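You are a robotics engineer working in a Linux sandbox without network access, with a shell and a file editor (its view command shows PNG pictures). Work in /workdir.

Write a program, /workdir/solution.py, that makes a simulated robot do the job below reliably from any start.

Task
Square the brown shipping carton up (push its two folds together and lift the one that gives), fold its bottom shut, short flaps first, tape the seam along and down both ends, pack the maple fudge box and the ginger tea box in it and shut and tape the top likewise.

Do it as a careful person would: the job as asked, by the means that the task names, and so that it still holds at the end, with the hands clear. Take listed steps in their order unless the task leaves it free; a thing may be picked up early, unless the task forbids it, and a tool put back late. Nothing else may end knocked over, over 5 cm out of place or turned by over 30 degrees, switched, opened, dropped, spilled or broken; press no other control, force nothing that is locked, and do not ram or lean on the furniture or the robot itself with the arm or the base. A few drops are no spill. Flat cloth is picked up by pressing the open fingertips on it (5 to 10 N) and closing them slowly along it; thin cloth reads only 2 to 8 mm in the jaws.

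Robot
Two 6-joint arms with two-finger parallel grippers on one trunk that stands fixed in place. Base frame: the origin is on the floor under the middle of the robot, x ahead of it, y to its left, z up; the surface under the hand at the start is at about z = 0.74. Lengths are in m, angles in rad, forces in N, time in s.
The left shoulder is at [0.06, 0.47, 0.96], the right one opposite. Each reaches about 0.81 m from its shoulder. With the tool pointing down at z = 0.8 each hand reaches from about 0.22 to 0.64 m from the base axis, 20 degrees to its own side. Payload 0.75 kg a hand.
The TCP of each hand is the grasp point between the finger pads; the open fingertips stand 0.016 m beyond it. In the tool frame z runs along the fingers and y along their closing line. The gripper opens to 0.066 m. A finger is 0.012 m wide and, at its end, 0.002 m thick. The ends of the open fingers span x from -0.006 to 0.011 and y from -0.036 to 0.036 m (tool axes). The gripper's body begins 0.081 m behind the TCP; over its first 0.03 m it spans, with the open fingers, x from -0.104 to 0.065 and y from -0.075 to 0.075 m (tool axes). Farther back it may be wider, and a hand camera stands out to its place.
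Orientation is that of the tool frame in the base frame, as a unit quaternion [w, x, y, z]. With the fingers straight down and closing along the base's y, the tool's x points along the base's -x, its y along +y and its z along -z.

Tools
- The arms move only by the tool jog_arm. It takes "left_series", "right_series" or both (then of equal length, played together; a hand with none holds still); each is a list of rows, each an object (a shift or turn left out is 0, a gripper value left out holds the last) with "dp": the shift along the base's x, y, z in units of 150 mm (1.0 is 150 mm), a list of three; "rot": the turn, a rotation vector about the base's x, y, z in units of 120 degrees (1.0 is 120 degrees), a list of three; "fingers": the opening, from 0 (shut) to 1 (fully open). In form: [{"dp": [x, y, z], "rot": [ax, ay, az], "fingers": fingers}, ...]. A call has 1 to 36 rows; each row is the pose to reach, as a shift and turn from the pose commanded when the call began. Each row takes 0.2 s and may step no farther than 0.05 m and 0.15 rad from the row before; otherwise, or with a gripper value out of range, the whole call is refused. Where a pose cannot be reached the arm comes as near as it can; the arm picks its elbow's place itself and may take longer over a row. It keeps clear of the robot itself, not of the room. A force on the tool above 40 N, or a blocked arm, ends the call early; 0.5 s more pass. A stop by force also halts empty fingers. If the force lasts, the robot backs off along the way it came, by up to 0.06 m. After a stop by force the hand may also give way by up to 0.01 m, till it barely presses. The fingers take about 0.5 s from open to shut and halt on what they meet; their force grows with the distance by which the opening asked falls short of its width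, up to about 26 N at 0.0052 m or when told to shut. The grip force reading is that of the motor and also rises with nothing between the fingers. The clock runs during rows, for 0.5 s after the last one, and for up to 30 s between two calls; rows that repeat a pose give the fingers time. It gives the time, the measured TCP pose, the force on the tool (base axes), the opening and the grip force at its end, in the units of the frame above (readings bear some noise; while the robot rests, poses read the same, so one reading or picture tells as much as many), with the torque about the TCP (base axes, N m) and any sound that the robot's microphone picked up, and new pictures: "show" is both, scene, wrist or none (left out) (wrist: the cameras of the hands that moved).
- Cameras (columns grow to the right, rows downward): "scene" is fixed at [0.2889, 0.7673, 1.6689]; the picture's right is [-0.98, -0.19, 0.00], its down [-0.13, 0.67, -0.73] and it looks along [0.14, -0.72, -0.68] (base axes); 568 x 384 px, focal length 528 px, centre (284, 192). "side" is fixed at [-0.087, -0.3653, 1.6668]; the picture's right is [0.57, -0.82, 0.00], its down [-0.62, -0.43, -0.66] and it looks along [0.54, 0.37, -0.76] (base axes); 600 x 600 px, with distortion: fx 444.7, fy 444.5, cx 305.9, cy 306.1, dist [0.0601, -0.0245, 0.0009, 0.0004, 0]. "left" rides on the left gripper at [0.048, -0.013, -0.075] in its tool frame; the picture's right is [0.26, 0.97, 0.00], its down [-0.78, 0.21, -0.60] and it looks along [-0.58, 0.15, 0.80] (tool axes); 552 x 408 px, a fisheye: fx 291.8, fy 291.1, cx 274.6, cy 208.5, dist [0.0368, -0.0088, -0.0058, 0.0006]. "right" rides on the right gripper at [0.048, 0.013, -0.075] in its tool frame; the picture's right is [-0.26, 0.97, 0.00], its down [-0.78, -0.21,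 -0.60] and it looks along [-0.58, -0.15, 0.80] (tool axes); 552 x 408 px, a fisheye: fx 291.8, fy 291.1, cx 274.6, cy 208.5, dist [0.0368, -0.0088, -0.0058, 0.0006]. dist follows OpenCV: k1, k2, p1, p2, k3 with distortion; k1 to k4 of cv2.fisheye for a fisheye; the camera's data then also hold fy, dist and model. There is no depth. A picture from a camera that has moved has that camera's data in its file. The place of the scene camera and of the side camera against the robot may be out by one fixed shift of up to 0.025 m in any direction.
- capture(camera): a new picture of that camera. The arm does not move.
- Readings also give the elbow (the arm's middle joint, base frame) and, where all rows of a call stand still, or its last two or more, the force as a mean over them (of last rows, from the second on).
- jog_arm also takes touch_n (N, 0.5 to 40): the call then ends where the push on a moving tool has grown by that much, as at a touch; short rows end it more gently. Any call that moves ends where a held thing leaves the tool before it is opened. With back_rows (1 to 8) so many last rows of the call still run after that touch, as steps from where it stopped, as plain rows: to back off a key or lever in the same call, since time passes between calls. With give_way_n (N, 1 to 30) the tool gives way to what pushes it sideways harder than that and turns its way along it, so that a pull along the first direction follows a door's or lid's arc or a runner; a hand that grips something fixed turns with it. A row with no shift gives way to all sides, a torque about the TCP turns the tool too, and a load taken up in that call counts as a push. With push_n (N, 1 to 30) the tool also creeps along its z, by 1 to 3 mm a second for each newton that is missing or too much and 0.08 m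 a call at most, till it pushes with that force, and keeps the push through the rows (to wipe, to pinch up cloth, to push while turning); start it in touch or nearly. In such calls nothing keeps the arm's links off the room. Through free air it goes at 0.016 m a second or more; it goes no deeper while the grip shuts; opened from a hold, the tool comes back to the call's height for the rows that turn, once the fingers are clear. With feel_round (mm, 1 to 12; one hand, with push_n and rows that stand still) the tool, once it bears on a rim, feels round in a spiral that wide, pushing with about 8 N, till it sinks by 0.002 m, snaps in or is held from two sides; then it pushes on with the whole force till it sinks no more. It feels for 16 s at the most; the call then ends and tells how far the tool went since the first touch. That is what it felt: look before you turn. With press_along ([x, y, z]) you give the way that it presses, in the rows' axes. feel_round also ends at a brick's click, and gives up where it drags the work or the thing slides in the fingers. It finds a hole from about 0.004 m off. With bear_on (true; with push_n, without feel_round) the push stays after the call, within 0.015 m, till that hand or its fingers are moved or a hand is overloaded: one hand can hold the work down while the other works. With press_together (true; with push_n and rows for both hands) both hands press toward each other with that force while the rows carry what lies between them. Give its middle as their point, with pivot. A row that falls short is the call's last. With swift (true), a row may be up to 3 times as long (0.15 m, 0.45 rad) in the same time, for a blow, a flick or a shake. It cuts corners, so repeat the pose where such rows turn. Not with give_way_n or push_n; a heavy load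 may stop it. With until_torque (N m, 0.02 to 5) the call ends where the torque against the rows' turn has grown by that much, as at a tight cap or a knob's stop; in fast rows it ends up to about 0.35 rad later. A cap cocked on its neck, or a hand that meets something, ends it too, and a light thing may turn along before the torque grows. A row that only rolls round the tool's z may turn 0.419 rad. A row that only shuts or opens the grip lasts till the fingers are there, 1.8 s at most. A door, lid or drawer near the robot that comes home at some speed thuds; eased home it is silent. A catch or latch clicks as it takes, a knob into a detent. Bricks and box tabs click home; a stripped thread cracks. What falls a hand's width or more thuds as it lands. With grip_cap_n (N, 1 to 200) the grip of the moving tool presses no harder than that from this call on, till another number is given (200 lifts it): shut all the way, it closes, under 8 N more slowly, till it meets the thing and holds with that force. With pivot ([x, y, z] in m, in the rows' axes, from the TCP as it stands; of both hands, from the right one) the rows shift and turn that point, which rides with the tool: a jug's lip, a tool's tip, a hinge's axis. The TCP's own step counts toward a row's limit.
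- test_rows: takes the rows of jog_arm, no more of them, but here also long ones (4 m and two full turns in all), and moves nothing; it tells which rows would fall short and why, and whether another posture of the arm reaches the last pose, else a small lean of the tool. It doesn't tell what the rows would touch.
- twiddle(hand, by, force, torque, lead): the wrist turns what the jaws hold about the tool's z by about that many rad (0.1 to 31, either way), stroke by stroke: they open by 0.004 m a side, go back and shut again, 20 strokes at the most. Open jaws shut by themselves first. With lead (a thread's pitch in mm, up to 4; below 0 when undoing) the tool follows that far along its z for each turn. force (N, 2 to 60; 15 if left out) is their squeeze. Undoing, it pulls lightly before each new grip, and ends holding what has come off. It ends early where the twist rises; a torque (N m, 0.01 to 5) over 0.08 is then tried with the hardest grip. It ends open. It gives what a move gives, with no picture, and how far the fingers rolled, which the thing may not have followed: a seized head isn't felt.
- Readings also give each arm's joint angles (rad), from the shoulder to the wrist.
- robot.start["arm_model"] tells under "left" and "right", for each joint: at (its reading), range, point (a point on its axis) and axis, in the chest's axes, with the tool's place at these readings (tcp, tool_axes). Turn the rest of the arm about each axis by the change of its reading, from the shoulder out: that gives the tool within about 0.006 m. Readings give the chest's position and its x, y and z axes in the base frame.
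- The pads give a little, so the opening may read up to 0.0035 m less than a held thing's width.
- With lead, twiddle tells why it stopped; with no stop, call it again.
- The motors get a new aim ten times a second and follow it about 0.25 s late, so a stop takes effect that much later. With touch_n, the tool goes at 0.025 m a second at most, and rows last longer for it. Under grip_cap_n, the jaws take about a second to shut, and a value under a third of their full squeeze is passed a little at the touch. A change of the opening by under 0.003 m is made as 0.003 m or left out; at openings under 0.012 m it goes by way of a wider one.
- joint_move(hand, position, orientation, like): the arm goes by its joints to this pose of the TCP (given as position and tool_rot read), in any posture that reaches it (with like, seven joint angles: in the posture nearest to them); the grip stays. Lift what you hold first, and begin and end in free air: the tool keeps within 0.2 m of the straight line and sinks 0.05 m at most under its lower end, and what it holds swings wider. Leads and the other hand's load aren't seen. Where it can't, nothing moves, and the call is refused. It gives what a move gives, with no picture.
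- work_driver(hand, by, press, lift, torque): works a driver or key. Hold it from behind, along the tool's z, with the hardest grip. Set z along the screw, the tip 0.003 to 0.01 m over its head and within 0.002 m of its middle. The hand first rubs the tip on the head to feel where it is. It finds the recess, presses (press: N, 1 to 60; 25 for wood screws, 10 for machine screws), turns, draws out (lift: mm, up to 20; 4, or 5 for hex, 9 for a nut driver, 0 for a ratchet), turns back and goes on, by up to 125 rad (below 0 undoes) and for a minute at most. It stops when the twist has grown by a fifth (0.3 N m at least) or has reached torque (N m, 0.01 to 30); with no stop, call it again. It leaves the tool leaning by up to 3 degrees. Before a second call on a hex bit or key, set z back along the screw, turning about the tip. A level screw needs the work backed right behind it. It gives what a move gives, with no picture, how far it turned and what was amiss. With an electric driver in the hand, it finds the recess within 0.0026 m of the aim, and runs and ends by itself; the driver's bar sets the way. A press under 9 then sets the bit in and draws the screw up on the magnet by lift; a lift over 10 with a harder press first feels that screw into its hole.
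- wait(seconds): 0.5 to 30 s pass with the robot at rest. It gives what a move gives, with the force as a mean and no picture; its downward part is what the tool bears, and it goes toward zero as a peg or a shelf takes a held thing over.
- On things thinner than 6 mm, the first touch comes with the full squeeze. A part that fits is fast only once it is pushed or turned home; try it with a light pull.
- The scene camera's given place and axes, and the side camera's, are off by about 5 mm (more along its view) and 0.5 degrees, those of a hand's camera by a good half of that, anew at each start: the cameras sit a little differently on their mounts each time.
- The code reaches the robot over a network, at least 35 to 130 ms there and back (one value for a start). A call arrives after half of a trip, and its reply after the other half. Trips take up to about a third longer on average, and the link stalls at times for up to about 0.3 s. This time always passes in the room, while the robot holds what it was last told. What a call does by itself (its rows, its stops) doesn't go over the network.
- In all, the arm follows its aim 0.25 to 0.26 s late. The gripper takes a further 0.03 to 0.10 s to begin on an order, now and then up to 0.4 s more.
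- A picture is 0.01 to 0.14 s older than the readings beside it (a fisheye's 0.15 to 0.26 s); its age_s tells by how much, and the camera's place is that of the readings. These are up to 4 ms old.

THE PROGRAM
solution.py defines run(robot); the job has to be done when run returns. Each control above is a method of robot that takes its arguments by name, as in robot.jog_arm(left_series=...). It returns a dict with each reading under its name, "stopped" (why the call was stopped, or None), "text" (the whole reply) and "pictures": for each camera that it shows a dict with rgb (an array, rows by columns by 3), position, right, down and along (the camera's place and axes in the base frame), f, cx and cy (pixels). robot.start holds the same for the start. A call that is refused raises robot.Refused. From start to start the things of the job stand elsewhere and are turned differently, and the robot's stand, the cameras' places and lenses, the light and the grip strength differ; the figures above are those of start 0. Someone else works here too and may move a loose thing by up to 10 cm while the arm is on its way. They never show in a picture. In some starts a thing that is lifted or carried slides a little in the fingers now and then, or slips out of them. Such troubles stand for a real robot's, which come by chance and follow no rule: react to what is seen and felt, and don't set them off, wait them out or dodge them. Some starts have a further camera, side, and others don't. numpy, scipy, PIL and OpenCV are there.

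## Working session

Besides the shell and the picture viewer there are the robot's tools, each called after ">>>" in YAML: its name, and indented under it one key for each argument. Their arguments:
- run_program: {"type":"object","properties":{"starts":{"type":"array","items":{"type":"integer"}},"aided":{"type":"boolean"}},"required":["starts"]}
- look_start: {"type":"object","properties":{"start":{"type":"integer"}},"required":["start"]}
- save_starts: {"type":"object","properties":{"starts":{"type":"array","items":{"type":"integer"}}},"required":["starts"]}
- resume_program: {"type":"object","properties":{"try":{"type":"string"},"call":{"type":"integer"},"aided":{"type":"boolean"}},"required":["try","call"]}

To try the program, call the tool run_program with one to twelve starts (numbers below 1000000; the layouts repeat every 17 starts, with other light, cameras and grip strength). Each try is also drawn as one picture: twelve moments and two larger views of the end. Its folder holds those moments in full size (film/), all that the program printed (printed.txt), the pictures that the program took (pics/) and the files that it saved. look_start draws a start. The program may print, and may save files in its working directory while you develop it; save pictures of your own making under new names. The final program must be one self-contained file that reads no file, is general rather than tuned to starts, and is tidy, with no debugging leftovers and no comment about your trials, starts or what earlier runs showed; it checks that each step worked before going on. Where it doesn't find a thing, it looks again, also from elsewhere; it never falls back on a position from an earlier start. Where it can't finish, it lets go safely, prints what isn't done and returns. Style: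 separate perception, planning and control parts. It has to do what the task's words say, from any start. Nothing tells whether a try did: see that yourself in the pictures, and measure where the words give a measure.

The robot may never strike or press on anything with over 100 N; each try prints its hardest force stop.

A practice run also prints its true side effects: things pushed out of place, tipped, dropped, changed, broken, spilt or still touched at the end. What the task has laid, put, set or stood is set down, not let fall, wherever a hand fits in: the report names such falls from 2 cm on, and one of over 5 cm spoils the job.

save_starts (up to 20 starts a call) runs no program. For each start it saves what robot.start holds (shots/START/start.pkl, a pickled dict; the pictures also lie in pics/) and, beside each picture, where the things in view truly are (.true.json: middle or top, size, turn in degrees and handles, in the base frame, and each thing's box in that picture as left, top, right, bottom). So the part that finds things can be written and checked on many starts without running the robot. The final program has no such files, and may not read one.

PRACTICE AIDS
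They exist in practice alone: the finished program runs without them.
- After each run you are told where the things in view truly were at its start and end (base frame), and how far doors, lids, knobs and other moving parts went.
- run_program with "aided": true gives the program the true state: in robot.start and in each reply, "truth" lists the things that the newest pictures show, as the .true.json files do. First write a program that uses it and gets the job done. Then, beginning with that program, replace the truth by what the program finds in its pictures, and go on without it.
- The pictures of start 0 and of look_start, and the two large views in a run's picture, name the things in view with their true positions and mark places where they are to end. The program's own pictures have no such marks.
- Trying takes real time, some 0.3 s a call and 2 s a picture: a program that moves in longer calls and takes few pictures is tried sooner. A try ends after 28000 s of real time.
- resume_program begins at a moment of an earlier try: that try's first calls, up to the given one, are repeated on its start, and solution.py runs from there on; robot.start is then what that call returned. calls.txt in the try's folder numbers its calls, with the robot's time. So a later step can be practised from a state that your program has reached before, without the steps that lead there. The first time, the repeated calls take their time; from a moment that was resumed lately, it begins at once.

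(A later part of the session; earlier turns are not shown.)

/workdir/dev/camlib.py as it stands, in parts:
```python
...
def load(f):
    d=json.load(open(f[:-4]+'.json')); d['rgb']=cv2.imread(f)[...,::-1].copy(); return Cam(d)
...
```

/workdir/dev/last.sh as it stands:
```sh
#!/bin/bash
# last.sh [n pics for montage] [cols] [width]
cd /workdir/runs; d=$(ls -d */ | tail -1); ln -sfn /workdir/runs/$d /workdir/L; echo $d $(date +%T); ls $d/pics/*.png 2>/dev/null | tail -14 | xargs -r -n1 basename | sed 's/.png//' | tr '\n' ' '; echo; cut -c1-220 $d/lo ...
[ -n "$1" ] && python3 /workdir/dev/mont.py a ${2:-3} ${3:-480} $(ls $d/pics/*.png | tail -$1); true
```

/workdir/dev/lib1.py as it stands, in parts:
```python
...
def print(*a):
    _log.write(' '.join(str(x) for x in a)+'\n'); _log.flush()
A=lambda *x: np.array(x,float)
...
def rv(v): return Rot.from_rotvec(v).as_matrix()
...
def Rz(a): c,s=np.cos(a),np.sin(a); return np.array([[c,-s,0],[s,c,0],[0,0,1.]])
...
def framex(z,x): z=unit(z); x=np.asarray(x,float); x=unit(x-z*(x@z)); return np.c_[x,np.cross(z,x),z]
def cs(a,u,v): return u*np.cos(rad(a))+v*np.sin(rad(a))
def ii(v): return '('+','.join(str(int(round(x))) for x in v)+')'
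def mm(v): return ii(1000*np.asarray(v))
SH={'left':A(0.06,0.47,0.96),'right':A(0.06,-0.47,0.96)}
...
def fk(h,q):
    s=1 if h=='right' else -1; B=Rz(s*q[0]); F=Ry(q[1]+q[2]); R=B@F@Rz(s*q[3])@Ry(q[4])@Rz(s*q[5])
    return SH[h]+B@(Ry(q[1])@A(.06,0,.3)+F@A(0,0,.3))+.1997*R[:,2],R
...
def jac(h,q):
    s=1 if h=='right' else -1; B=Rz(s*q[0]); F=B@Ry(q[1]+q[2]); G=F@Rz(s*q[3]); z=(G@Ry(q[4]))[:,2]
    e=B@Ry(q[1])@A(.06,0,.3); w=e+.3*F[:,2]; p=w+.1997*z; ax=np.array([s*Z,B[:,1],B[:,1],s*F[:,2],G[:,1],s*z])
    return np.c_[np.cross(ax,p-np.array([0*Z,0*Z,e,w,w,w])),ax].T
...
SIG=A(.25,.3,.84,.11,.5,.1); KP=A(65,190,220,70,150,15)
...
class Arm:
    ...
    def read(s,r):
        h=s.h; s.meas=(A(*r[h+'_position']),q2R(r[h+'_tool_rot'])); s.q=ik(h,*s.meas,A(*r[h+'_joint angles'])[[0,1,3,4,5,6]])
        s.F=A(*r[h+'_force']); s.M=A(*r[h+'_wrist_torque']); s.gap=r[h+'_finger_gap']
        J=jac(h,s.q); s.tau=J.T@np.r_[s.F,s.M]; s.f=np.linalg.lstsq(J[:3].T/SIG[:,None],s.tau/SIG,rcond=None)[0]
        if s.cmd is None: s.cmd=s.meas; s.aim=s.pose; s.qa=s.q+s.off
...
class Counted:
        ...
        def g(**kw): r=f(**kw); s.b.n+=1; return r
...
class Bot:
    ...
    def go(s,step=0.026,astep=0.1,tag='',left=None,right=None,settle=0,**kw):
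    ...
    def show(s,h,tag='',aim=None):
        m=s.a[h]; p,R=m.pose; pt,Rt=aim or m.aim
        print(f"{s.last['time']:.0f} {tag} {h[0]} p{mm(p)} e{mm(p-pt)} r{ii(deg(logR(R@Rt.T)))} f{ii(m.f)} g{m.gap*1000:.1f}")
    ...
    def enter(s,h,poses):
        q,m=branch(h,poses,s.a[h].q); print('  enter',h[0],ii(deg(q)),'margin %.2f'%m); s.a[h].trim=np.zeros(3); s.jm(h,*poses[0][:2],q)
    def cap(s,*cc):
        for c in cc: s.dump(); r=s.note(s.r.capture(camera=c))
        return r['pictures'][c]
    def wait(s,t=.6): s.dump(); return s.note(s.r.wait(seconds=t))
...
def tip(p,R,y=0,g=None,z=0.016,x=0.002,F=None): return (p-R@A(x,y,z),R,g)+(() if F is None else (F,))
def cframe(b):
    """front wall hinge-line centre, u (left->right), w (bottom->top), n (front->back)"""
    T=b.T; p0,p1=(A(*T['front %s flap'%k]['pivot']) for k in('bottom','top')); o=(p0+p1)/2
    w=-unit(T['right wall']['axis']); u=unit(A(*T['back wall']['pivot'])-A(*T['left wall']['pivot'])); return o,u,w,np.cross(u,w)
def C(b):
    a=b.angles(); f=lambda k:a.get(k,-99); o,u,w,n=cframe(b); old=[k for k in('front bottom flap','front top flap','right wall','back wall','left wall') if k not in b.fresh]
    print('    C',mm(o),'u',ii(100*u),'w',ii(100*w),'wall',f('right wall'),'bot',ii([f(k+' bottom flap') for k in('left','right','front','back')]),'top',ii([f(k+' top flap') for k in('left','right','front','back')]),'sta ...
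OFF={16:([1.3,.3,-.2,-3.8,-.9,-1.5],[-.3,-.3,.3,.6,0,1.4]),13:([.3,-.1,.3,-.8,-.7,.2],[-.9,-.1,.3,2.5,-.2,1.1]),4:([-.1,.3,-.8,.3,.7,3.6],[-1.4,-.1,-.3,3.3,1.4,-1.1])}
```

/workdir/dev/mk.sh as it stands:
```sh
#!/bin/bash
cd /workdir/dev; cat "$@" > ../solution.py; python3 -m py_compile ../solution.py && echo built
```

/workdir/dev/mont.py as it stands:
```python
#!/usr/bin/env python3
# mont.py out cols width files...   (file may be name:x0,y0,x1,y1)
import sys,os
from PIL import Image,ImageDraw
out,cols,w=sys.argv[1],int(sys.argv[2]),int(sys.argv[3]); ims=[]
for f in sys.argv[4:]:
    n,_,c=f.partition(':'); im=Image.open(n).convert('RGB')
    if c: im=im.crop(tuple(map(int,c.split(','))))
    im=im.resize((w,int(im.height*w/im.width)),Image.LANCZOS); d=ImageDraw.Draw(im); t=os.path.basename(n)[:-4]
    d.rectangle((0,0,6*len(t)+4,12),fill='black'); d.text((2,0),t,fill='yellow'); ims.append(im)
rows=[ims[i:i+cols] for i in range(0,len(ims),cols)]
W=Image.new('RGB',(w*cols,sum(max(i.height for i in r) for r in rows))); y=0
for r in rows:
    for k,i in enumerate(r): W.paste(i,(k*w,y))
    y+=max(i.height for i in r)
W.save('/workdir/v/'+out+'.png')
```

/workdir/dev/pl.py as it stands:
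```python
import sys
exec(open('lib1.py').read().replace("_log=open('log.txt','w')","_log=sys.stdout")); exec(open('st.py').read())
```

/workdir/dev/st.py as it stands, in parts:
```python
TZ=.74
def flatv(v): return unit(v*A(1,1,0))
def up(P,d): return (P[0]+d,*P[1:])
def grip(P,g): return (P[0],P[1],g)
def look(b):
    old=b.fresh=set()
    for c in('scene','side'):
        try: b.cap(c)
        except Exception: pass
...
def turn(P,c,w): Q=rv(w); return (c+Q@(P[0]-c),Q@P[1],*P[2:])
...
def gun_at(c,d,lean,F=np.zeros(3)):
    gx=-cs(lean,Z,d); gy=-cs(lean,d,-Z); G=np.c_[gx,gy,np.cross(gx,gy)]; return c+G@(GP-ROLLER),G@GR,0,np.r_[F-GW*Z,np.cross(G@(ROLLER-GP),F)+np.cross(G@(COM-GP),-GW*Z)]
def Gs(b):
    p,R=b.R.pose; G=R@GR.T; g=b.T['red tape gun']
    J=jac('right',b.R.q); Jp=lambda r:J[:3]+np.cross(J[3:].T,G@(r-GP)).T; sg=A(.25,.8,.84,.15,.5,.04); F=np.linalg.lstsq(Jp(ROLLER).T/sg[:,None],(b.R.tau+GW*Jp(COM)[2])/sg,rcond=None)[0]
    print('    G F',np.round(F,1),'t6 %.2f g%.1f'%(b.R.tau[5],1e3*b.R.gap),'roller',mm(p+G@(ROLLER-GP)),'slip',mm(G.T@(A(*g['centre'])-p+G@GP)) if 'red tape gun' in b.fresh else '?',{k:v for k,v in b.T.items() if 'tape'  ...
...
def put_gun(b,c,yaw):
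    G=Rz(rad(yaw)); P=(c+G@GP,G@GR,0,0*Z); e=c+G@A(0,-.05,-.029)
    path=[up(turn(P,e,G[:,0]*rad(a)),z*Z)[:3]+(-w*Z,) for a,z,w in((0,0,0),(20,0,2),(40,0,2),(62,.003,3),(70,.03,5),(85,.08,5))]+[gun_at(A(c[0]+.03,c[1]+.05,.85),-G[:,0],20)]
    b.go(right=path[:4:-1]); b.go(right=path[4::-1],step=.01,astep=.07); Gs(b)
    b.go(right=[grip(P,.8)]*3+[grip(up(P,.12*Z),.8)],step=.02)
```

>>> resume_program:
  try: "043_start4"
  call: 107
  aided: true

```text
start 4: the program ran to its end; ended at 306 s after 32 calls; force stops 0; side effects: parcel tray was pushed out of place; picture: runs/048_start4/film.png
truly, at the start (base frame, m): brown shipping carton middle [0.447, -0.125, 0.742], turned -91.0 degrees; maple fudge box middle [0.535, 0.16, 0.78], turned -136.0 degrees; brown shipping carton inside top [0.403, -0.124, 0.818], turned -91.0 degrees; ginger tea box middle [0.454, 0.244, 0.779], turned -136.0 degrees; treat tray middle [0.492, 0.204, 0.745], turned -136.0 degrees; brown shipping carton back bottom flap middle [0.355, -0.273, 0.751], turned to 0.0 degrees (shut 90.0, open 0.0); brown shipping carton front bottom flap middle [0.359, -0.123, 0.742], turned to 0.0 degrees (shut 90.0, open 0.0); brown shipping carton left bottom flap middle [0.363, -0.088, 0.748], turned to 0.0 degrees (shut 90.0, open 0.0); brown shipping carton right bottom flap middle [0.358, -0.308, 0.744], turned to -0.0 degrees (shut 90.0, open 0.0); brown shipping carton back wall middle [0.444, -0.275, 0.751], turned to 178.0 degrees (shut 90.0, open 0.0); brown shipping carton left wall middle [0.448, -0.09, 0.748], turned to 2.0 degrees (shut 90.0, open 0.0); brown shipping carton right wall middle [0.443, -0.311, 0.744], turned to 2.0 degrees (shut 90.0, open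 0.0); brown shipping carton left top flap middle [0.533, -0.092, 0.748], turned to 0.0 degrees (shut 90.0, open 0.0); brown shipping carton back top flap middle [0.532, -0.277, 0.751], turned to 0.0 degrees (shut 90.0, open 0.0); brown shipping carton front top flap middle [0.536, -0.128, 0.742], turned to 0.0 degrees (shut 90.0, open 0.0); brown shipping carton right top flap middle [0.528, -0.312, 0.744], turned to -0.0 degrees (shut 90.0, open 0.0)
truly, at the end (base frame, m): brown shipping carton middle [0.408, -0.143, 0.866], turned -3.0 degrees; maple fudge box middle [0.527, 0.33, 0.78], turned -140.0 degrees; brown shipping carton inside top [0.412, -0.066, 0.911], turned -3.0 degrees; ginger tea box middle [0.452, 0.419, 0.779], turned -140.0 degrees; brown shipping carton back bottom flap middle [0.416, -0.028, 0.917], turned to 90.3 degrees (shut 90.0, open 0.0); brown shipping carton back wall middle [0.418, 0.011, 0.866], turned to 91.0 degrees (shut 90.0, open 0.0); red tape gun middle [0.458, -0.555, 0.769], turned -12.0 degrees; brown shipping carton right bottom flap middle [0.486, -0.069, 0.913], turned to 90.0 degrees (shut 90.0, open 0.0); brown shipping carton left bottom flap middle [0.339, -0.063, 0.913], turned to 90.0 degrees (shut 90.0, open 0.0); brown shipping carton front bottom flap middle [0.41, -0.105, 0.917], turned to 90.2 degrees (shut 90.0, open 0.0); brown shipping carton right wall middle [0.525, -0.071, 0.866], turned to 89.0 degrees (shut 90.0, open 0.0); brown shipping carton back top flap middle [0.418, 0.01, 0.778], turned to 1.5 degrees (shut 90.0, open 0.0); brown shipping carton left wall middle [0.301, -0.061, 0.866], turned to 89.0 degrees (shut 90.0, open 0.0); brown shipping carton right top flap middle [0.525, -0.072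, 0.782], turned to 0.0 degrees (shut 90.0, open 0.0); brown shipping carton left top flap middle [0.301, -0.061, 0.782], turned to -0.0 degrees (shut 90.0, open 0.0); brown shipping carton front top flap middle [0.408, -0.142, 0.778], turned to 1.3 degrees (shut 90.0, open 0.0)
truly, parts that move: brown shipping carton back bottom flap turns from 90 (shut) to 0 (open) degrees: 0 at the start, 0 to 90.3 on the way, 90.3 at the end; brown shipping carton front bottom flap turns from 90 (shut) to 0 (open) degrees: 0 at the start, 0 to 90.3 on the way, 90.2 at the end; brown shipping carton left bottom flap turns from 90 (shut) to 0 (open) degrees: 0 at the start, 0 to 90 on the way, 90 at the end; brown shipping carton right bottom flap turns from 90 (shut) to 0 (open) degrees: -0 at the start, -0 to 90 on the way, 90 at the end; brown shipping carton back wall turns from 90 (shut) to 0 (open) degrees: 178 at the start, 91 to 178 on the way, 91 at the end; brown shipping carton left wall turns from 90 (shut) to 0 (open) degrees: 2 at the start, 2 to 89 on the way, 89 at the end; brown shipping carton right wall turns from 90 (shut) to 0 (open) degrees: 2 at the start, 2 to 89 on the way, 89 at the end; brown shipping carton left top flap turns from 90 (shut) to 0 (open) degrees: 0 at the start, 0 to 0 on the way, -0 at the end
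```

```bash
cd /workdir && dev/last.sh; python3 dev/mont.py a 3 460 $(for f in $(ls L/pics/*scene.png | tail -4); do echo $f:180,140,400,310; done) $(ls L/pics/*left.png | tail -1)
```

```text
048_start4/ 15:37:28
142_scene 144_scene 147_left 156_scene 170_scene 171_side 
  !  heard: rip
    G F [ 5.5 -0.7 -0.7] t6 -1.08 g27.7 roller (474,-62,898) slip (-9,20,3) 
    C (408,-140,866) u (100,-5,0) w (0,0,-100) wall 89.0 bot (90,90,90,90) top (0,0,-1,3) 
  !  heard: rip, rip
    G F [ 5.6 -1.2  0.4] t6 -0.98 g27.7 roller (472,-62,945) slip (-9,21,4) 
    C (408,-140,866) u (100,-5,0) w (0,0,-100) wall 89.0 bot (90,90,90,90) top (0,0,-1,3) 
    G F [-0.6 -0.5 -1. ] t6 0.08 g21.8 roller (519,-57,940) slip (4,2,4) 
  !  heard: rip, rip, rip
    G F [ 0.9 -1.3  8.8] t6 0.09 g21.8 roller (429,-63,931) slip (1,1,3) 
    C (408,-141,866) u (100,-5,0) w (0,0,-100) wall 89.0 bot (90,90,90,90) top (0,0,-1,3) 
calls 113
  !  heard: rip, rip, rip
    G F [ 0.1 -1.9  7.9] t6 -0.35 g21.8 roller (318,-59,930) slip (1,2,6) 
  enter l (31,51,37,22,51,149) margin 0.33
calls 121
    G F [ 0.3  0.6 -0.4] t6 0.38 g21.8 roller (288,-55,917) slip (1,1,6) 
  !  heard: rip
    G F [-5.6  0.6 -1.2] t6 0.98 g25.6 roller (311,-57,964) slip (4,-17,6) 
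  !  heard: rip
    G F [-5.6  1.2 -0.9] t6 0.92 g25.7 roller (312,-57,922) slip (4,-17,6) 
calls 126
    G F [-0.1  1.1  0. ] t6 0.28 g25.4 roller (276,-57,848) slip (3,-15,6) 
    G F [ 1.4  2.9 -2.9] t6 0.21 g24.5 roller (266,-55,838) slip (4,-13,5) 
    G F [ 0.8  2.5 -4.3] t6 0.16 g23.0 roller (236,-54,839) slip (4,-6,5) 
    G F [-0.5  0.6 -0.5] t6 0.12 g21.8 roller (226,-54,872) slip (4,0,4) 
  !  heard: snap
    G F [-2.1  0.7  6.4] t6 0.04 g21.8 roller (583,-637,770) slip (2,2,0) 
    C (408,-143,866) u (100,-5,0) w (0,0,-100) wall 89.0 bot (90,90,90,90) top (0,0,1,2) 
calls 139 {'name': 'red tape gun', 'centre': [0.458, -0.555, 0.769], 'size': [0.307, 0.125, 0.058], 'yaw': -12.0, 'tilt': 0, 'foot_top_z': [0.74, 0.798], 'handles': [[0.363, -0.552, 0.769]]}
```

View /workdir/v/a.png

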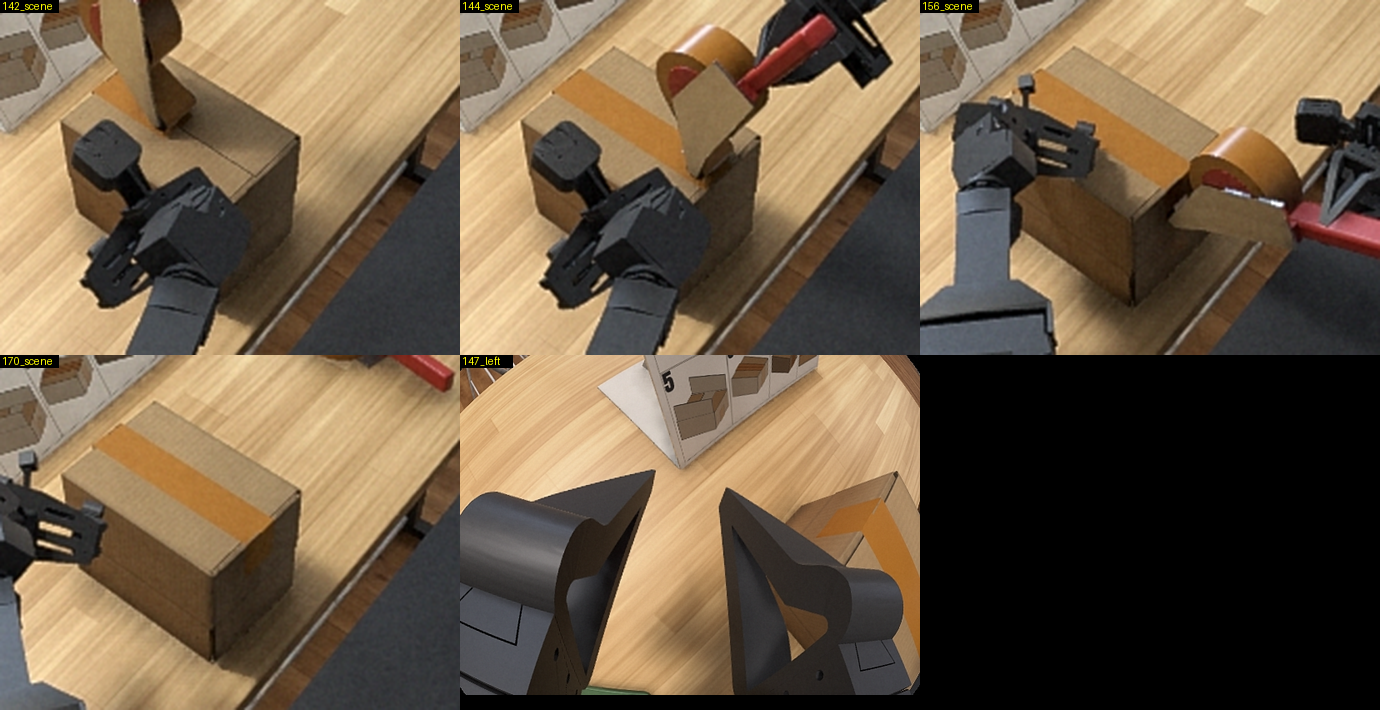

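```bash
cd /workdir && cp dev/e21.py dev/tape_ok.py
cd dev && cat >> st.py <<'EOF'
def turn_over(b,m2):
    m,u,f=upright(b); g=m-.018*Z; P={}
    for h,s in(('left',1),('right',-1)):
        def pose(c,pitch,roll,d=0,F=7,s=s):
            R=rv(u*s*rad(pitch))@rv(-f*rad(roll))@framex(-s*f,Z); return tip(c+s*(.0783+d)*f,R,g=1,x=.005*np.cos(rad(roll))*min(1,pitch/15),F=F*s*f)
        t=A(g[0],g[1],.95); e=A(m2[0],m2[1],TZ+.0703)
        P[h]=[pose(g+.1*Z,40,0,.04,0),pose(g,40,0,.02,0),pose(g,40,0,0,0),pose(g,40,0),pose(g+.03*Z,40,0),pose(t,0,0),pose(t,0,90),pose(t,0,180),pose(e+.03*Z,40,180),pose(e-.003*Z,40,180),pose(e,40,180,0,0),pose(e,40,180,.02,0),pose(e+.16*Z,40,180,.04,0)]
        b.enter(h,P[h])
    S=lambda i,j:{h:P[h][i:j] for h in P}
    b.go(**S(0,2),step=.02,settle=2); b.go(**S(2,4),step=.005); C(b); b.quiet=False
    b.go(**S(4,6),step=.01); C(b); b.go(**S(6,7)); b.cap('scene'); C(b); b.go(**S(7,8)); C(b); b.go(**S(8,9),step=.01); C(b); b.quiet=True; b.go(**S(9,11),step=.005); C(b); b.go(**S(11,13),step=.02); look(b); C(b); print('calls',b.n)
def upright(b,az=None):
    o,u,w,n=cframe(b); m=(o+A(*b.T['back wall']['centre']))/2; u=flatv(u)
    if u@cs(-45,X,Y)<0: u=-u
    return m,u,np.cross(Z,u)
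def swing(b,m2,az=-90):
    m,u,f=upright(b); R=framex(-Z,-u); P=(m-.0765*f+.12*Z,R); yaw=rad(az)-np.arctan2(u[1],u[0]); mv=lambda P,k:up(turn(P,m,Z*yaw*k),k*(m2-m)*A(1,1,0))
    path=[mv(P,k) for k in np.linspace(0,1,7)]; b.enter('right',[up(P,.08*Z)]+path); b.go(right=[grip(up(P,.04*Z),.6)]*2,settle=1); b.go(right=[P]+[grip(P,0)]*4,step=.012)
    b.go(right=path+[grip(path[-1],.5)]*3+[up(path[-1],.05*Z)],step=.012); b.go(right=up(path[-1],.07*Z-.2*Y)); look(b); C(b); print('calls',b.n)
def pack(b,name,s):
    t=b.T[name]; print(t); c=A(*t['centre']); a=cs(t['yaw'],X,Y); m,u,f=upright(b); hh=t['size'][2]
    if a@cs(-45,X,Y)<0: a=-a
    P=(c+(hh/2+.002)*Z,framex(-Z,-a)); foot=A(m[0],m[1],TZ+.007)+s*.033*f; Q=turn((foot+(hh+.002)*Z,framex(-Z,-u)),foot-s*.025*f,s*u*rad(8))
    b.enter('left',[up(P,.09*Z),P,up(P,.2*Z),up(Q,.2*Z),Q]); b.go(left=[grip(up(P,.04*Z),1)]*2,settle=2); b.cap('left'); b.go(left=P,step=.012,settle=1); b.go(left=[grip(P,0)]*6,grip_cap_n=10); b.show('left')
    b.go(left=[up(P,.2*Z),up(Q,.2*Z),up(Q,.08*Z)],step=.02,settle=1); b.cap('left'); b.show('left'); print(b.T[name]['centre'])
    for z in(.02,.01,.003): b.go(left=up(Q,z*Z),step=.008); b.show('left'); C(b); print(b.T[name]['foot_top_z'])
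    b.cap('scene'); g=(b.L.gap+.01)/.066; b.go(left=[grip(up(Q,.003*Z),g)]*3+[up(Q,.15*Z)],step=.015,grip_cap_n=200); b.cap('left'); C(b); print(b.T[name],b.n)
EOF
cat > e22.py <<'EOF'
def main(robot):
    b=Bot(robot,OFF[4],('048_start4',126)); b.quiet=True
    m,u,f=upright(b); d=-u; E=m+.0523*Z-.114*d; GP[0]-=.006
    def W(x,z,lean=0,F=0*Z,ph=0): P=gun_at(E+x*d+z*Z,d,lean,F); return (P[0],P[1]@Rz(rad(ph)),*P[2:])
    R=framex(cs(45,cs(20,-f,u),-Z),Z); Lq=lambda z,F,H=0:tip(m+(.0523+z)*Z-.03*d+.04*f,R,g=1,x=-.005,F=F*Z-H*d)
    b.go(right=[W(.24,-.05,60,2*d)],left=Lq(0,10),astep=.05)
    for x,a in((.24,45),(.24,35),(.242,27),(.245,18),(.25,10)):
        r=b.go(right=W(x,-.052,a,2*d),step=.015); Gs(b)
        if 'snap' in r['text']: break
    b.cap('scene');b.go(right=[W(.28,-.03,30),W(.28,.05,30),up(W(.1,.05,10),-.3*Y)],step=.015); b.go(left=[Lq(0,0),Lq(.05,0),up(Lq(.05,0),.1*f)])
    put_gun(b,A(.457,-.556,.769),-12); look(b); C(b); print('calls',b.n)
    turn_over(b,A(.41,-.06)); swing(b,A(.4,.02,0)); pack(b,'maple fudge box',1); pack(b,'ginger tea box',-1)
EOF
./mk.sh lib1.py st.py e22.py
```

```text
built
```

>>> resume_program:
  try: "048_start4"
  call: 126
  aided: true

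```text
start 4: the program ran to its end; ended at 329 s after 27 calls; force stops 1, the hardest at 52 N; side effects: parcel tray was pushed out of place; picture: runs/049_start4/film.png
truly, at the start (base frame, m): brown shipping carton middle [0.447, -0.125, 0.742], turned -91.0 degrees; maple fudge box middle [0.535, 0.16, 0.78], turned -136.0 degrees; brown shipping carton inside top [0.403, -0.124, 0.818], turned -91.0 degrees; ginger tea box middle [0.454, 0.244, 0.779], turned -136.0 degrees; treat tray middle [0.492, 0.204, 0.745], turned -136.0 degrees; brown shipping carton back bottom flap middle [0.355, -0.273, 0.751], turned to 0.0 degrees (shut 90.0, open 0.0); brown shipping carton front bottom flap middle [0.359, -0.123, 0.742], turned to 0.0 degrees (shut 90.0, open 0.0); brown shipping carton left bottom flap middle [0.363, -0.088, 0.748], turned to 0.0 degrees (shut 90.0, open 0.0); brown shipping carton right bottom flap middle [0.358, -0.308, 0.744], turned to -0.0 degrees (shut 90.0, open 0.0); brown shipping carton back wall middle [0.444, -0.275, 0.751], turned to 178.0 degrees (shut 90.0, open 0.0); brown shipping carton left wall middle [0.448, -0.09, 0.748], turned to 2.0 degrees (shut 90.0, open 0.0); brown shipping carton right wall middle [0.443, -0.311, 0.744], turned to 2.0 degrees (shut 90.0, open 0.0); brown shipping carton left top flap middle [0.533, -0.092, 0.748], turned to 0.0 degrees (shut 90.0, open 0.0); brown shipping carton back top flap middle [0.532, -0.277, 0.751], turned to 0.0 degrees (shut 90.0, open 0.0); brown shipping carton front top flap middle [0.536, -0.128, 0.742], turned to 0.0 degrees (shut 90.0, open 0.0); brown shipping carton right top flap middle [0.528, -0.312, 0.744], turned to -0.0 degrees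 (shut 90.0, open 0.0)
truly, at the end (base frame, m): brown shipping carton middle [0.471, -0.177, 0.866], turned -3.0 degrees; maple fudge box middle [0.527, 0.33, 0.78], turned -140.0 degrees; brown shipping carton inside top [0.475, -0.1, 0.911], turned -3.0 degrees; ginger tea box middle [0.452, 0.419, 0.779], turned -140.0 degrees; brown shipping carton left bottom flap middle [0.402, -0.097, 0.913], turned to 90.0 degrees (shut 90.0, open 0.0); brown shipping carton front bottom flap middle [0.473, -0.139, 0.917], turned to 90.2 degrees (shut 90.0, open 0.0); brown shipping carton left wall middle [0.364, -0.095, 0.866], turned to 89.0 degrees (shut 90.0, open 0.0); brown shipping carton back bottom flap middle [0.479, -0.062, 0.917], turned to 90.3 degrees (shut 90.0, open 0.0); brown shipping carton back wall middle [0.481, -0.024, 0.866], turned to 91.0 degrees (shut 90.0, open 0.0); brown shipping carton right bottom flap middle [0.55, -0.103, 0.913], turned to 90.0 degrees (shut 90.0, open 0.0); brown shipping carton left top flap middle [0.364, -0.095, 0.782], turned to -0.0 degrees (shut 90.0, open 0.0); brown shipping carton back top flap middle [0.481, -0.023, 0.778], turned to -1.3 degrees (shut 90.0, open 0.0); brown shipping carton front top flap middle [0.471, -0.175, 0.778], turned to 3.1 degrees (shut 90.0, open 0.0); brown shipping carton right wall middle [0.588, -0.106, 0.866], turned to 89.0 degrees (shut 90.0, open 0.0); carton leaflet middle [0.777, -0.246, 0.873], turned -91.0 degrees; treat tray middle [0.487, 0.377, 0.745], turned -140.0 degrees
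truly, parts that move: brown shipping carton back bottom flap turns from 90 (shut) to 0 (open) degrees: 0 at the start, 0 to 90.3 on the way, 90.3 at the end; brown shipping carton front bottom flap turns from 90 (shut) to 0 (open) degrees: 0 at the start, 0 to 90.3 on the way, 90.2 at the end; brown shipping carton left bottom flap turns from 90 (shut) to 0 (open) degrees: 0 at the start, 0 to 90 on the way, 90 at the end; brown shipping carton right bottom flap turns from 90 (shut) to 0 (open) degrees: -0 at the start, -0 to 90 on the way, 90 at the end; brown shipping carton back wall turns from 90 (shut) to 0 (open) degrees: 178 at the start, 91 to 178 on the way, 91 at the end; brown shipping carton left wall turns from 90 (shut) to 0 (open) degrees: 2 at the start, 2 to 89 on the way, 89 at the end; brown shipping carton right wall turns from 90 (shut) to 0 (open) degrees: 2 at the start, 2 to 89 on the way, 89 at the end; brown shipping carton left top flap turns from 90 (shut) to 0 (open) degrees: 0 at the start, 0 to 0 on the way, -0 at the end
```

```bash
cd /workdir && dev/last.sh; python3 dev/mont.py a 4 400 $(for f in $(ls L/pics/*scene.png | tail -7); do echo $f:130,120,420,350; done) $(ls L/pics/*left.png | tail -1)
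```

```text
049_start4/ 15:45:45
158_scene 165_scene 173_scene 174_side 183_scene 186_scene 
    G F [ 1.1  1.8 -1.5] t6 0.27 g25.4 roller (296,-62,869) slip (8,-16,5) 
    G F [ 1.8  2.7 -3.3] t6 0.22 g24.7 roller (296,-62,869) slip (8,-14,5) 
    G F [0.  0.7 0.1] t6 0.20 g24.3 roller (294,-62,872) slip (8,-13,5) 
    G F [-0.7  3.6 -1.3] t6 0.34 g24.1 roller (285,-58,874) slip (9,-12,5) 
    G F [-1.1  3.8  0.2] t6 0.33 g23.9 roller (278,-55,876) slip (8,-12,6) 
  !  heard: snap
    G F [-2.9  1.2  5.8] t6 0.02 g21.8 roller (583,-635,769) slip (11,2,0) 
    C (409,-148,866) u (100,-5,0) w (0,0,-100) wall 89.0 bot (90,90,90,90) top (0,0,1,-2) 
calls 141
  enter l (35,24,92,58,50,89) margin 0.51
  enter r (18,9,114,61,55,74) margin 0.47
    C (408,-148,866) u (100,-5,0) w (0,0,-100) wall 89.0 bot (90,90,90,90) top (0,0,1,-1) 
318  l p(400,7,950) e(-18,-16,0) r(0,-1,-3) f(1,0,1) g66.1
318  r p(399,-153,951) e(-10,12,1) r(0,0,2) f(0,0,1) g65.7
    C (407,-151,866) u (100,-5,0) w (0,0,-100) wall 89.0 bot (90,90,90,90) top (0,0,1,-1) 
322  l p(401,9,956) e(-17,-14,6) r(-1,2,-3) f(-3,5,10) g64.1
322  r p(401,-156,956) e(-8,9,6) r(2,1,1) f(-4,-5,10) g63.7
    C (439,-153,866) u (100,-4,0) w (0,0,-100) wall 89.0 bot (90,90,90,90) top (0,0,1,-1) 
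326  l p(400,9,948) e(-17,-14,-2) r(0,0,-3) f(-1,0,1) g66.1
326  r p(400,-154,951) e(-9,11,1) r(0,0,2) f(0,0,1) g65.7
    C (471,-154,866) u (100,-3,0) w (0,0,-100) wall 89.0 bot (90,90,90,90) top (0,0,1,0) 
  !  stopped in row 10 (right hand): the force on the tool passed its limit at 52 N (the readings are from after the stop); the commanded pose is now the measured one
329  l p(404,-2,927) e(-10,-35,80) r(-16,-3,-3) f(1,-1,-2) g66.1
329  r p(416,-129,936) e(11,24,89) r(18,-2,-1) f(0,1,1) g65.7
STOP ls: cannot access 'L/pics/*left.png': No such file or directory
```

View /workdir/v/a.png

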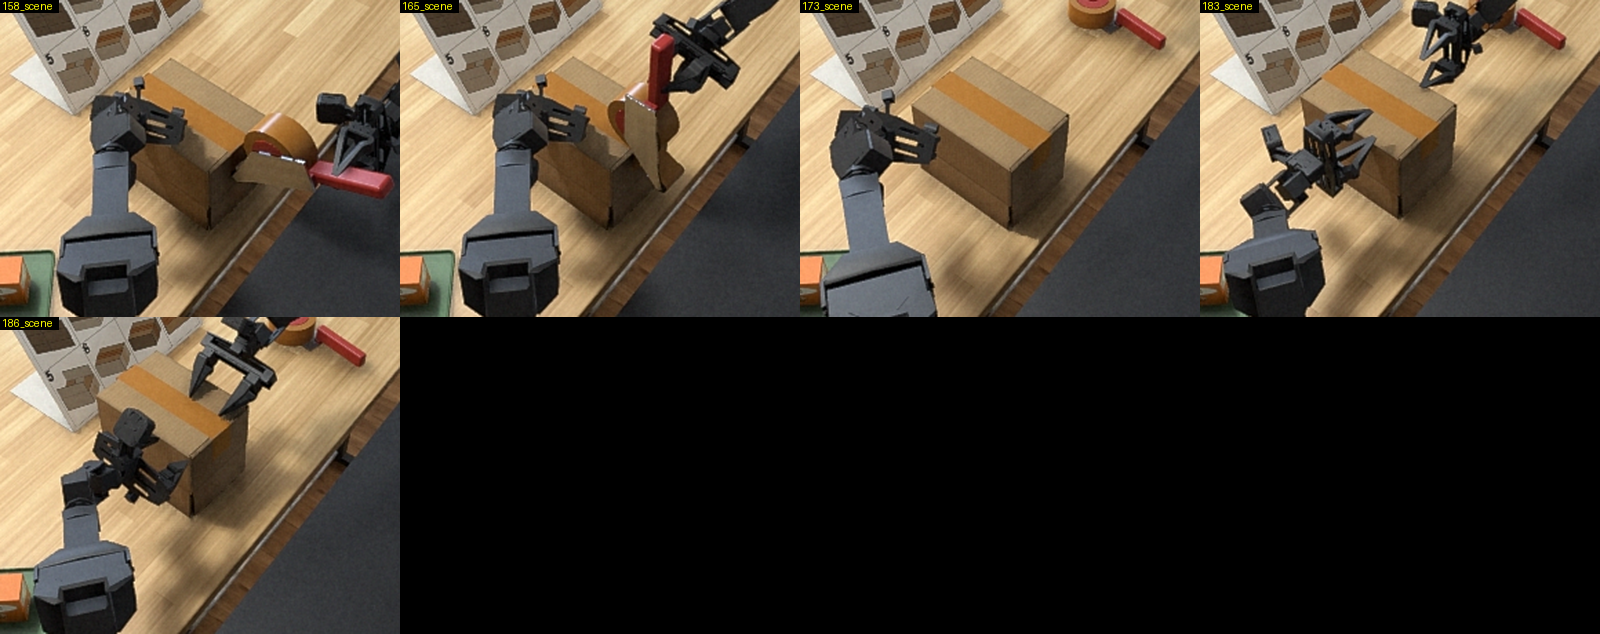

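```bash
cd /workdir/dev && tail -14 ../L/calls.txt | tr '\n' ';'; echo; python3 - <<'EOF'
exec(open('pl.py').read())
f=open('/workdir/L/state.pkl','rb'); seen=set()
while 1:
    try: n,st,T,V=pickle.load(f)
    except EOFError: break
    if n<143 or n in seen or n>149: continue
    seen.add(n)
    for h in st:
        cmd,trim,q,tau=st[h][:4]; p,R=fk(h,q+rad(OFF[4][h=='right'])); J=jac(h,q); F=np.linalg.lstsq(J[:3].T/SIG[:,None],tau/SIG,rcond=None)[0]
        print(n,h[0],'tip',mm(p+.016*R[:,2]),'z',ii(100*R[:,2]),'x',ii(100*R[:,0]),'cmd-meas',mm(cmd[0]-fk(h,q)[0]),'F',ii(F))
EOF
```

```text
140 306.5 s capture;141 306.5 s capture;142 307.7 s joint_move;143 309.7 s joint_move;144 311.9 s jog_arm;145 312.6 s jog_arm;146 313.4 s jog_arm;147 315.8 s jog_arm;148 318.5 s jog_arm;149 322.3 s jog_arm;150 322.4 s capture;151 326.1 s jog_arm;152 328.7 s jog_arm;153 328.7 s capture;
143 l tip (419,52,942) z (-4,-76,-65) x (-4,-65,76) cmd-meas (3,-3,9) F (-3,2,0)
143 r tip (408,-192,945) z (4,77,-64) x (3,64,77) cmd-meas (4,3,7) F (-3,-1,0)
144 l tip (417,31,844) z (-4,-76,-65) x (-3,-65,76) cmd-meas (4,-4,7) F (-3,2,1)
144 r tip (409,-171,845) z (4,77,-64) x (3,64,77) cmd-meas (1,1,2) F (1,0,1)
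145 l tip (417,31,844) z (-4,-76,-65) x (-4,-65,76) cmd-meas (5,-4,7) F (-3,2,1)
145 r tip (409,-171,845) z (4,77,-64) x (3,64,77) cmd-meas (1,1,2) F (0,0,1)
146 l tip (419,30,843) z (-4,-76,-65) x (-3,-65,76) cmd-meas (3,-4,8) F (-3,2,1)
146 r tip (409,-171,845) z (4,77,-64) x (3,64,77) cmd-meas (1,1,2) F (1,0,1)
147 l tip (421,13,842) z (-3,-76,-65) x (-4,-65,76) cmd-meas (-16,-23,13) F (-2,11,1)
147 r tip (412,-154,844) z (4,76,-65) x (3,64,76) cmd-meas (-7,19,9) F (-2,-10,1)
148 l tip (398,-9,950) z (-9,-100,-1) x (-1,-1,100) cmd-meas (2,1,5) F (1,0,1)
148 r tip (399,-137,951) z (1,100,0) x (0,0,100) cmd-meas (2,0,4) F (0,0,1)
149 l tip (399,-7,956) z (-10,-100,2) x (-100,10,3) cmd-meas (1,-1,-1) F (-3,5,10)
149 r tip (402,-140,957) z (2,100,3) x (-100,2,2) cmd-meas (-1,3,-1) F (-4,-5,10)
```

```bash
cd /workdir/dev && cat > e23.py <<'EOF'
def main(robot):
    b=Bot(robot,OFF[4],('049_start4',147)); b.quiet=False
    P={h:b.a[h].aim for h in SH}; m,u,f=upright(b)
    for z in(.006,.015,.03,.03):
        b.go(**{h:up(P[h],z*Z) for h in P},step=.004); b.cap('scene'); C(b)
    b.wait(3); b.cap('scene'); C(b)
    for a in(10,20,30,40):
        b.go(**{h:turn(up(P[h],.03*Z),P[h][0]+.03*Z+P[h][1]@A(.005,0,.016),-u*s*rad(a)) for h,s in(('left',1),('right',-1))},step=.004); b.cap('scene'); C(b)
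EOF
./mk.sh lib1.py st.py e23.py
```

```text
built
```

>>> resume_program:
  try: "049_start4"
  call: 147
  aided: true

```text
start 4: the program ran to its end; ended at 328 s after 18 calls; force stops 0; side effects: parcel tray was pushed out of place; parcel is still touched; parcel back is still touched; picture: runs/050_start4/film.png
truly, at the start (base frame, m): brown shipping carton middle [0.447, -0.125, 0.742], turned -91.0 degrees; maple fudge box middle [0.535, 0.16, 0.78], turned -136.0 degrees; brown shipping carton inside top [0.403, -0.124, 0.818], turned -91.0 degrees; ginger tea box middle [0.454, 0.244, 0.779], turned -136.0 degrees; treat tray middle [0.492, 0.204, 0.745], turned -136.0 degrees; brown shipping carton back bottom flap middle [0.355, -0.273, 0.751], turned to 0.0 degrees (shut 90.0, open 0.0); brown shipping carton front bottom flap middle [0.359, -0.123, 0.742], turned to 0.0 degrees (shut 90.0, open 0.0); brown shipping carton left bottom flap middle [0.363, -0.088, 0.748], turned to 0.0 degrees (shut 90.0, open 0.0); brown shipping carton right bottom flap middle [0.358, -0.308, 0.744], turned to -0.0 degrees (shut 90.0, open 0.0); brown shipping carton back wall middle [0.444, -0.275, 0.751], turned to 178.0 degrees (shut 90.0, open 0.0); brown shipping carton left wall middle [0.448, -0.09, 0.748], turned to 2.0 degrees (shut 90.0, open 0.0); brown shipping carton right wall middle [0.443, -0.311, 0.744], turned to 2.0 degrees (shut 90.0, open 0.0); brown shipping carton left top flap middle [0.533, -0.092, 0.748], turned to 0.0 degrees (shut 90.0, open 0.0); brown shipping carton back top flap middle [0.532, -0.277, 0.751], turned to 0.0 degrees (shut 90.0, open 0.0); brown shipping carton front top flap middle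 [0.536, -0.128, 0.742], turned to 0.0 degrees (shut 90.0, open 0.0); brown shipping carton right top flap middle [0.528, -0.312, 0.744], turned to -0.0 degrees (shut 90.0, open 0.0)
truly, at the end (base frame, m): brown shipping carton middle [0.407, -0.148, 0.866], turned -3.0 degrees; maple fudge box middle [0.527, 0.33, 0.78], turned -140.0 degrees; brown shipping carton inside top [0.411, -0.072, 0.911], turned -3.0 degrees; ginger tea box middle [0.452, 0.419, 0.779], turned -140.0 degrees; brown shipping carton back wall middle [0.417, 0.005, 0.866], turned to 91.0 degrees (shut 90.0, open 0.0); brown shipping carton front bottom flap middle [0.409, -0.11, 0.917], turned to 90.2 degrees (shut 90.0, open 0.0); brown shipping carton back bottom flap middle [0.415, -0.033, 0.917], turned to 90.3 degrees (shut 90.0, open 0.0); brown shipping carton back top flap middle [0.417, 0.005, 0.778], turned to -0.7 degrees (shut 90.0, open 0.0); brown shipping carton front top flap middle [0.407, -0.148, 0.778], turned to 0.8 degrees (shut 90.0, open 0.0); brown shipping carton right bottom flap middle [0.486, -0.075, 0.913], turned to 89.9 degrees (shut 90.0, open 0.0); brown shipping carton left bottom flap middle [0.339, -0.069, 0.913], turned to 89.9 degrees (shut 90.0, open 0.0); brown shipping carton right wall middle [0.524, -0.077, 0.866], turned to 89.0 degrees (shut 90.0, open 0.0); brown shipping carton left wall middle [0.301, -0.066, 0.866], turned to 89.0 degrees (shut 90.0, open 0.0); brown shipping carton left top flap middle [0.301, -0.066, 0.782], turned to -0.0 degrees (shut 90.0, open 0.0); carton leaflet middle [0.777, -0.246, 0.873], turned -91.0 degrees; treat tray middle [0.487, 0.377, 0.745], turned -140.0 degrees
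truly, parts that move: brown shipping carton back bottom flap turns from 90 (shut) to 0 (open) degrees: 0 at the start, 0 to 90.3 on the way, 90.3 at the end; brown shipping carton front bottom flap turns from 90 (shut) to 0 (open) degrees: 0 at the start, 0 to 90.3 on the way, 90.2 at the end; brown shipping carton left bottom flap turns from 90 (shut) to 0 (open) degrees: 0 at the start, 0 to 90 on the way, 89.9 at the end; brown shipping carton right bottom flap turns from 90 (shut) to 0 (open) degrees: -0 at the start, -0 to 90 on the way, 89.9 at the end; brown shipping carton back wall turns from 90 (shut) to 0 (open) degrees: 178 at the start, 91 to 178 on the way, 91 at the end; brown shipping carton left wall turns from 90 (shut) to 0 (open) degrees: 2 at the start, 2 to 89 on the way, 89 at the end; brown shipping carton right wall turns from 90 (shut) to 0 (open) degrees: 2 at the start, 2 to 89 on the way, 89 at the end; brown shipping carton left top flap turns from 90 (shut) to 0 (open) degrees: 0 at the start, 0 to 0 on the way, -0 at the end
```

```bash
cd /workdir && dev/last.sh | cut -c1-75
```

```text
050_start4/ 16:08:15
185_scene 187_scene 189_scene 191_scene 193_scene 195_scene 197_scene 199_s
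317  l p(421,25,859) e(3,2,-2) r(1,0,0) f(1,9,-2) g66.1
317  r p(411,-166,861) e(2,-1,0) r(0,0,0) f(2,-10,-2) g65.7
    C (409,-147,866) u (100,-5,0) w (0,0,-100) wall 89.0 bot (90,90,90,90) 
318  l p(421,25,867) e(3,2,-3) r(1,0,0) f(1,8,-3) g66.1
318  r p(410,-166,867) e(1,-1,-3) r(0,0,0) f(-1,-9,-3) g65.7
    C (409,-147,866) u (100,-5,0) w (0,0,-100) wall 89.0 bot (90,90,90,90) 
319  l p(421,25,881) e(4,2,-3) r(1,0,0) f(1,10,-2) g66.1
319  r p(410,-166,883) e(0,-1,-2) r(0,0,0) f(0,-9,-4) g65.7
    C (409,-147,866) u (100,-5,0) w (0,0,-100) wall 89.0 bot (90,90,90,90) 
320  l p(422,25,882) e(4,2,-3) r(1,0,0) f(1,11,-3) g66.1
320  r p(410,-166,883) e(0,-1,-1) r(0,0,0) f(0,-10,-3) g65.7
    C (409,-147,866) u (100,-5,0) w (0,0,-100) wall 89.0 bot (90,90,90,90) 
    C (409,-148,866) u (100,-5,0) w (0,0,-100) wall 89.0 bot (90,90,90,90) 
325  l p(421,25,881) e(3,1,-1) r(1,-1,0) f(-1,9,1) g66.1
325  r p(411,-167,883) e(1,-1,1) r(0,0,0) f(1,-9,1) g65.7
    C (409,-148,866) u (100,-5,0) w (0,0,-100) wall 89.0 bot (90,90,90,90) 
326  l p(421,24,878) e(3,0,-1) r(1,-1,0) f(1,9,1) g66.1
326  r p(411,-167,880) e(2,-1,1) r(0,0,0) f(0,-9,2) g65.7
    C (409,-148,866) u (100,-5,0) w (0,0,-100) wall 89.0 bot (90,90,90,90) 
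327  l p(419,23,875) e(1,-1,-1) r(0,0,0) f(1,8,1) g66.1
327  r p(410,-167,877) e(1,-1,1) r(0,0,0) f(-2,-9,1) g65.7
    C (407,-149,866) u (100,-5,0) w (0,0,-100) wall 89.0 bot (90,90,90,90) 
328  l p(419,22,872) e(1,-1,-1) r(1,0,0) f(-3,9,2) g66.1
328  r p(410,-165,874) e(1,0,1) r(0,0,-1) f(-2,-9,2) g65.7
    C (407,-148,866) u (100,-5,0) w (0,0,-100) wall 89.0 bot (90,90,90,90) 
```

```bash
cd /workdir/dev && cat > e23.py <<'EOF'
def main(robot):
    b=Bot(robot,OFF[4],('050_start4',164)); b.quiet=True
    P={h:b.a[h].aim for h in SH}; m,u,f=upright(b); S={'left':1,'right':-1}
    def mv(d,a=0,F=7,g=1):
        b.go(**{h:up(turn(P[h],P[h][0]+P[h][1]@A(.005*np.sign(a),0,.016),u*s*rad(a)),d)+(g,F*s*f) for h,s in S.items()},step=.004); b.cap('scene'); print(mm(d),a,F,g,mm(cframe(b)[0]),ii(100*cframe(b)[2]),ii(b.L.f),ii(b.R.f))
    mv(.015*Z); b.cap('left'); mv(-.02*X); mv(0*Z); mv(0*Z,0,16); mv(.015*Z,0,16); mv(0*Z,0,16)
    for a in(-20,20): mv(0*Z,a); mv(.015*Z,a); mv(0*Z,a)
    mv(0*Z,0,-4); mv(.015*Z,0,-4); mv(0*Z,0,-4)
EOF
./mk.sh lib1.py st.py e23.py
```

```text
built
```

>>> resume_program:
  try: "050_start4"
  call: 164
  aided: true

```text
start 4: the program ran to its end; ended at 340 s after 15 calls; force stops 1, the hardest at 40 N; side effects: parcel tray was pushed out of place; parcel is still touched; parcel back is still touched; picture: runs/051_start4/film.png
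truly, at the start (base frame, m): brown shipping carton middle [0.447, -0.125, 0.742], turned -91.0 degrees; maple fudge box middle [0.535, 0.16, 0.78], turned -136.0 degrees; brown shipping carton inside top [0.403, -0.124, 0.818], turned -91.0 degrees; ginger tea box middle [0.454, 0.244, 0.779], turned -136.0 degrees; treat tray middle [0.492, 0.204, 0.745], turned -136.0 degrees; brown shipping carton back bottom flap middle [0.355, -0.273, 0.751], turned to 0.0 degrees (shut 90.0, open 0.0); brown shipping carton front bottom flap middle [0.359, -0.123, 0.742], turned to 0.0 degrees (shut 90.0, open 0.0); brown shipping carton left bottom flap middle [0.363, -0.088, 0.748], turned to 0.0 degrees (shut 90.0, open 0.0); brown shipping carton right bottom flap middle [0.358, -0.308, 0.744], turned to -0.0 degrees (shut 90.0, open 0.0); brown shipping carton back wall middle [0.444, -0.275, 0.751], turned to 178.0 degrees (shut 90.0, open 0.0); brown shipping carton left wall middle [0.448, -0.09, 0.748], turned to 2.0 degrees (shut 90.0, open 0.0); brown shipping carton right wall middle [0.443, -0.311, 0.744], turned to 2.0 degrees (shut 90.0, open 0.0); brown shipping carton left top flap middle [0.533, -0.092, 0.748], turned to 0.0 degrees (shut 90.0, open 0.0); brown shipping carton back top flap middle [0.532, -0.277, 0.751], turned to 0.0 degrees (shut 90.0, open 0.0); brown shipping carton front top flap middle [0.536, -0.128, 0.742], turned to 0.0 degrees (shut 90.0, open 0.0); brown shipping carton right top flap middle [0.528, -0.312, 0.744], turned to -0.0 degrees (shut 90.0, open 0.0)
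truly, at the end (base frame, m): brown shipping carton middle [0.411, -0.152, 0.866], turned -3.0 degrees; maple fudge box middle [0.527, 0.33, 0.78], turned -140.0 degrees; brown shipping carton inside top [0.415, -0.075, 0.911], turned -3.0 degrees; ginger tea box middle [0.452, 0.419, 0.779], turned -140.0 degrees; brown shipping carton back wall middle [0.421, 0.001, 0.866], turned to 91.0 degrees (shut 90.0, open 0.0); brown shipping carton back bottom flap middle [0.419, -0.037, 0.917], turned to 90.2 degrees (shut 90.0, open 0.0); brown shipping carton front bottom flap middle [0.413, -0.114, 0.917], turned to 90.2 degrees (shut 90.0, open 0.0); brown shipping carton front top flap middle [0.411, -0.151, 0.778], turned to 1.0 degrees (shut 90.0, open 0.0); brown shipping carton back top flap middle [0.421, 0.002, 0.778], turned to -0.6 degrees (shut 90.0, open 0.0); brown shipping carton right bottom flap middle [0.49, -0.078, 0.913], turned to 89.9 degrees (shut 90.0, open 0.0); brown shipping carton left bottom flap middle [0.343, -0.072, 0.913], turned to 89.9 degrees (shut 90.0, open 0.0); brown shipping carton right wall middle [0.528, -0.08, 0.866], turned to 89.0 degrees (shut 90.0, open 0.0); brown shipping carton left wall middle [0.304, -0.07, 0.866], turned to 89.0 degrees (shut 90.0, open 0.0); brown shipping carton right top flap middle [0.528, -0.081, 0.782], turned to -0.0 degrees (shut 90.0, open 0.0); brown shipping carton left top flap middle [0.304, -0.07, 0.782], turned to 0.0 degrees (shut 90.0, open 0.0); carton leaflet middle [0.777, -0.246, 0.873], turned -91.0 degrees
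truly, parts that move: brown shipping carton back bottom flap turns from 90 (shut) to 0 (open) degrees: 0 at the start, 0 to 90.3 on the way, 90.2 at the end; brown shipping carton front bottom flap turns from 90 (shut) to 0 (open) degrees: 0 at the start, 0 to 90.2 on the way, 90.2 at the end; brown shipping carton left bottom flap turns from 90 (shut) to 0 (open) degrees: 0 at the start, 0 to 90 on the way, 89.9 at the end; brown shipping carton right bottom flap turns from 90 (shut) to 0 (open) degrees: -0 at the start, -0 to 90 on the way, 89.9 at the end; brown shipping carton back wall turns from 90 (shut) to 0 (open) degrees: 178 at the start, 91 to 178 on the way, 91 at the end; brown shipping carton left wall turns from 90 (shut) to 0 (open) degrees: 2 at the start, 2 to 89 on the way, 89 at the end; brown shipping carton right wall turns from 90 (shut) to 0 (open) degrees: 2 at the start, 2 to 89 on the way, 89 at the end; brown shipping carton left top flap turns from 90 (shut) to 0 (open) degrees: 0 at the start, 0 to 0 on the way, 0 at the end
```

```bash
cd /workdir && dev/last.sh | cut -c1-95
```

```text
051_start4/ 16:10:42
204_scene 205_left 207_scene 209_scene 211_scene 213_scene 215_scene 217_scene 
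(0,0,15) 0 7 1 (408,-149,880) (0,0,-100) (5,4,-4) (4,-7,-3)
(-20,0,0) 0 7 1 (389,-149,867) (0,0,-100) (2,5,0) (1,-6,0)
(0,0,0) 0 7 1 (406,-149,866) (0,0,-100) (-1,9,2) (-2,-9,1)
(0,0,0) 0 16 1 (408,-149,866) (0,0,-100) (0,19,2) (-1,-19,3)
(0,0,15) 0 16 1 (409,-149,880) (-1,0,-100) (6,14,-4) (4,-16,-4)
(0,0,0) 0 16 1 (408,-149,867) (0,0,-100) (1,17,1) (0,-17,1)
  !  stopped in row 5 (right hand): the force on the tool passed its limit at 40 N (the reading
340  l p(422,19,884) e(4,-5,17) r(3,-1,-1) f(-1,-1,0) g65.9
340  r p(416,-169,882) e(6,-3,15) r(-4,0,0) f(0,0,3) g65.7
STOP 
```

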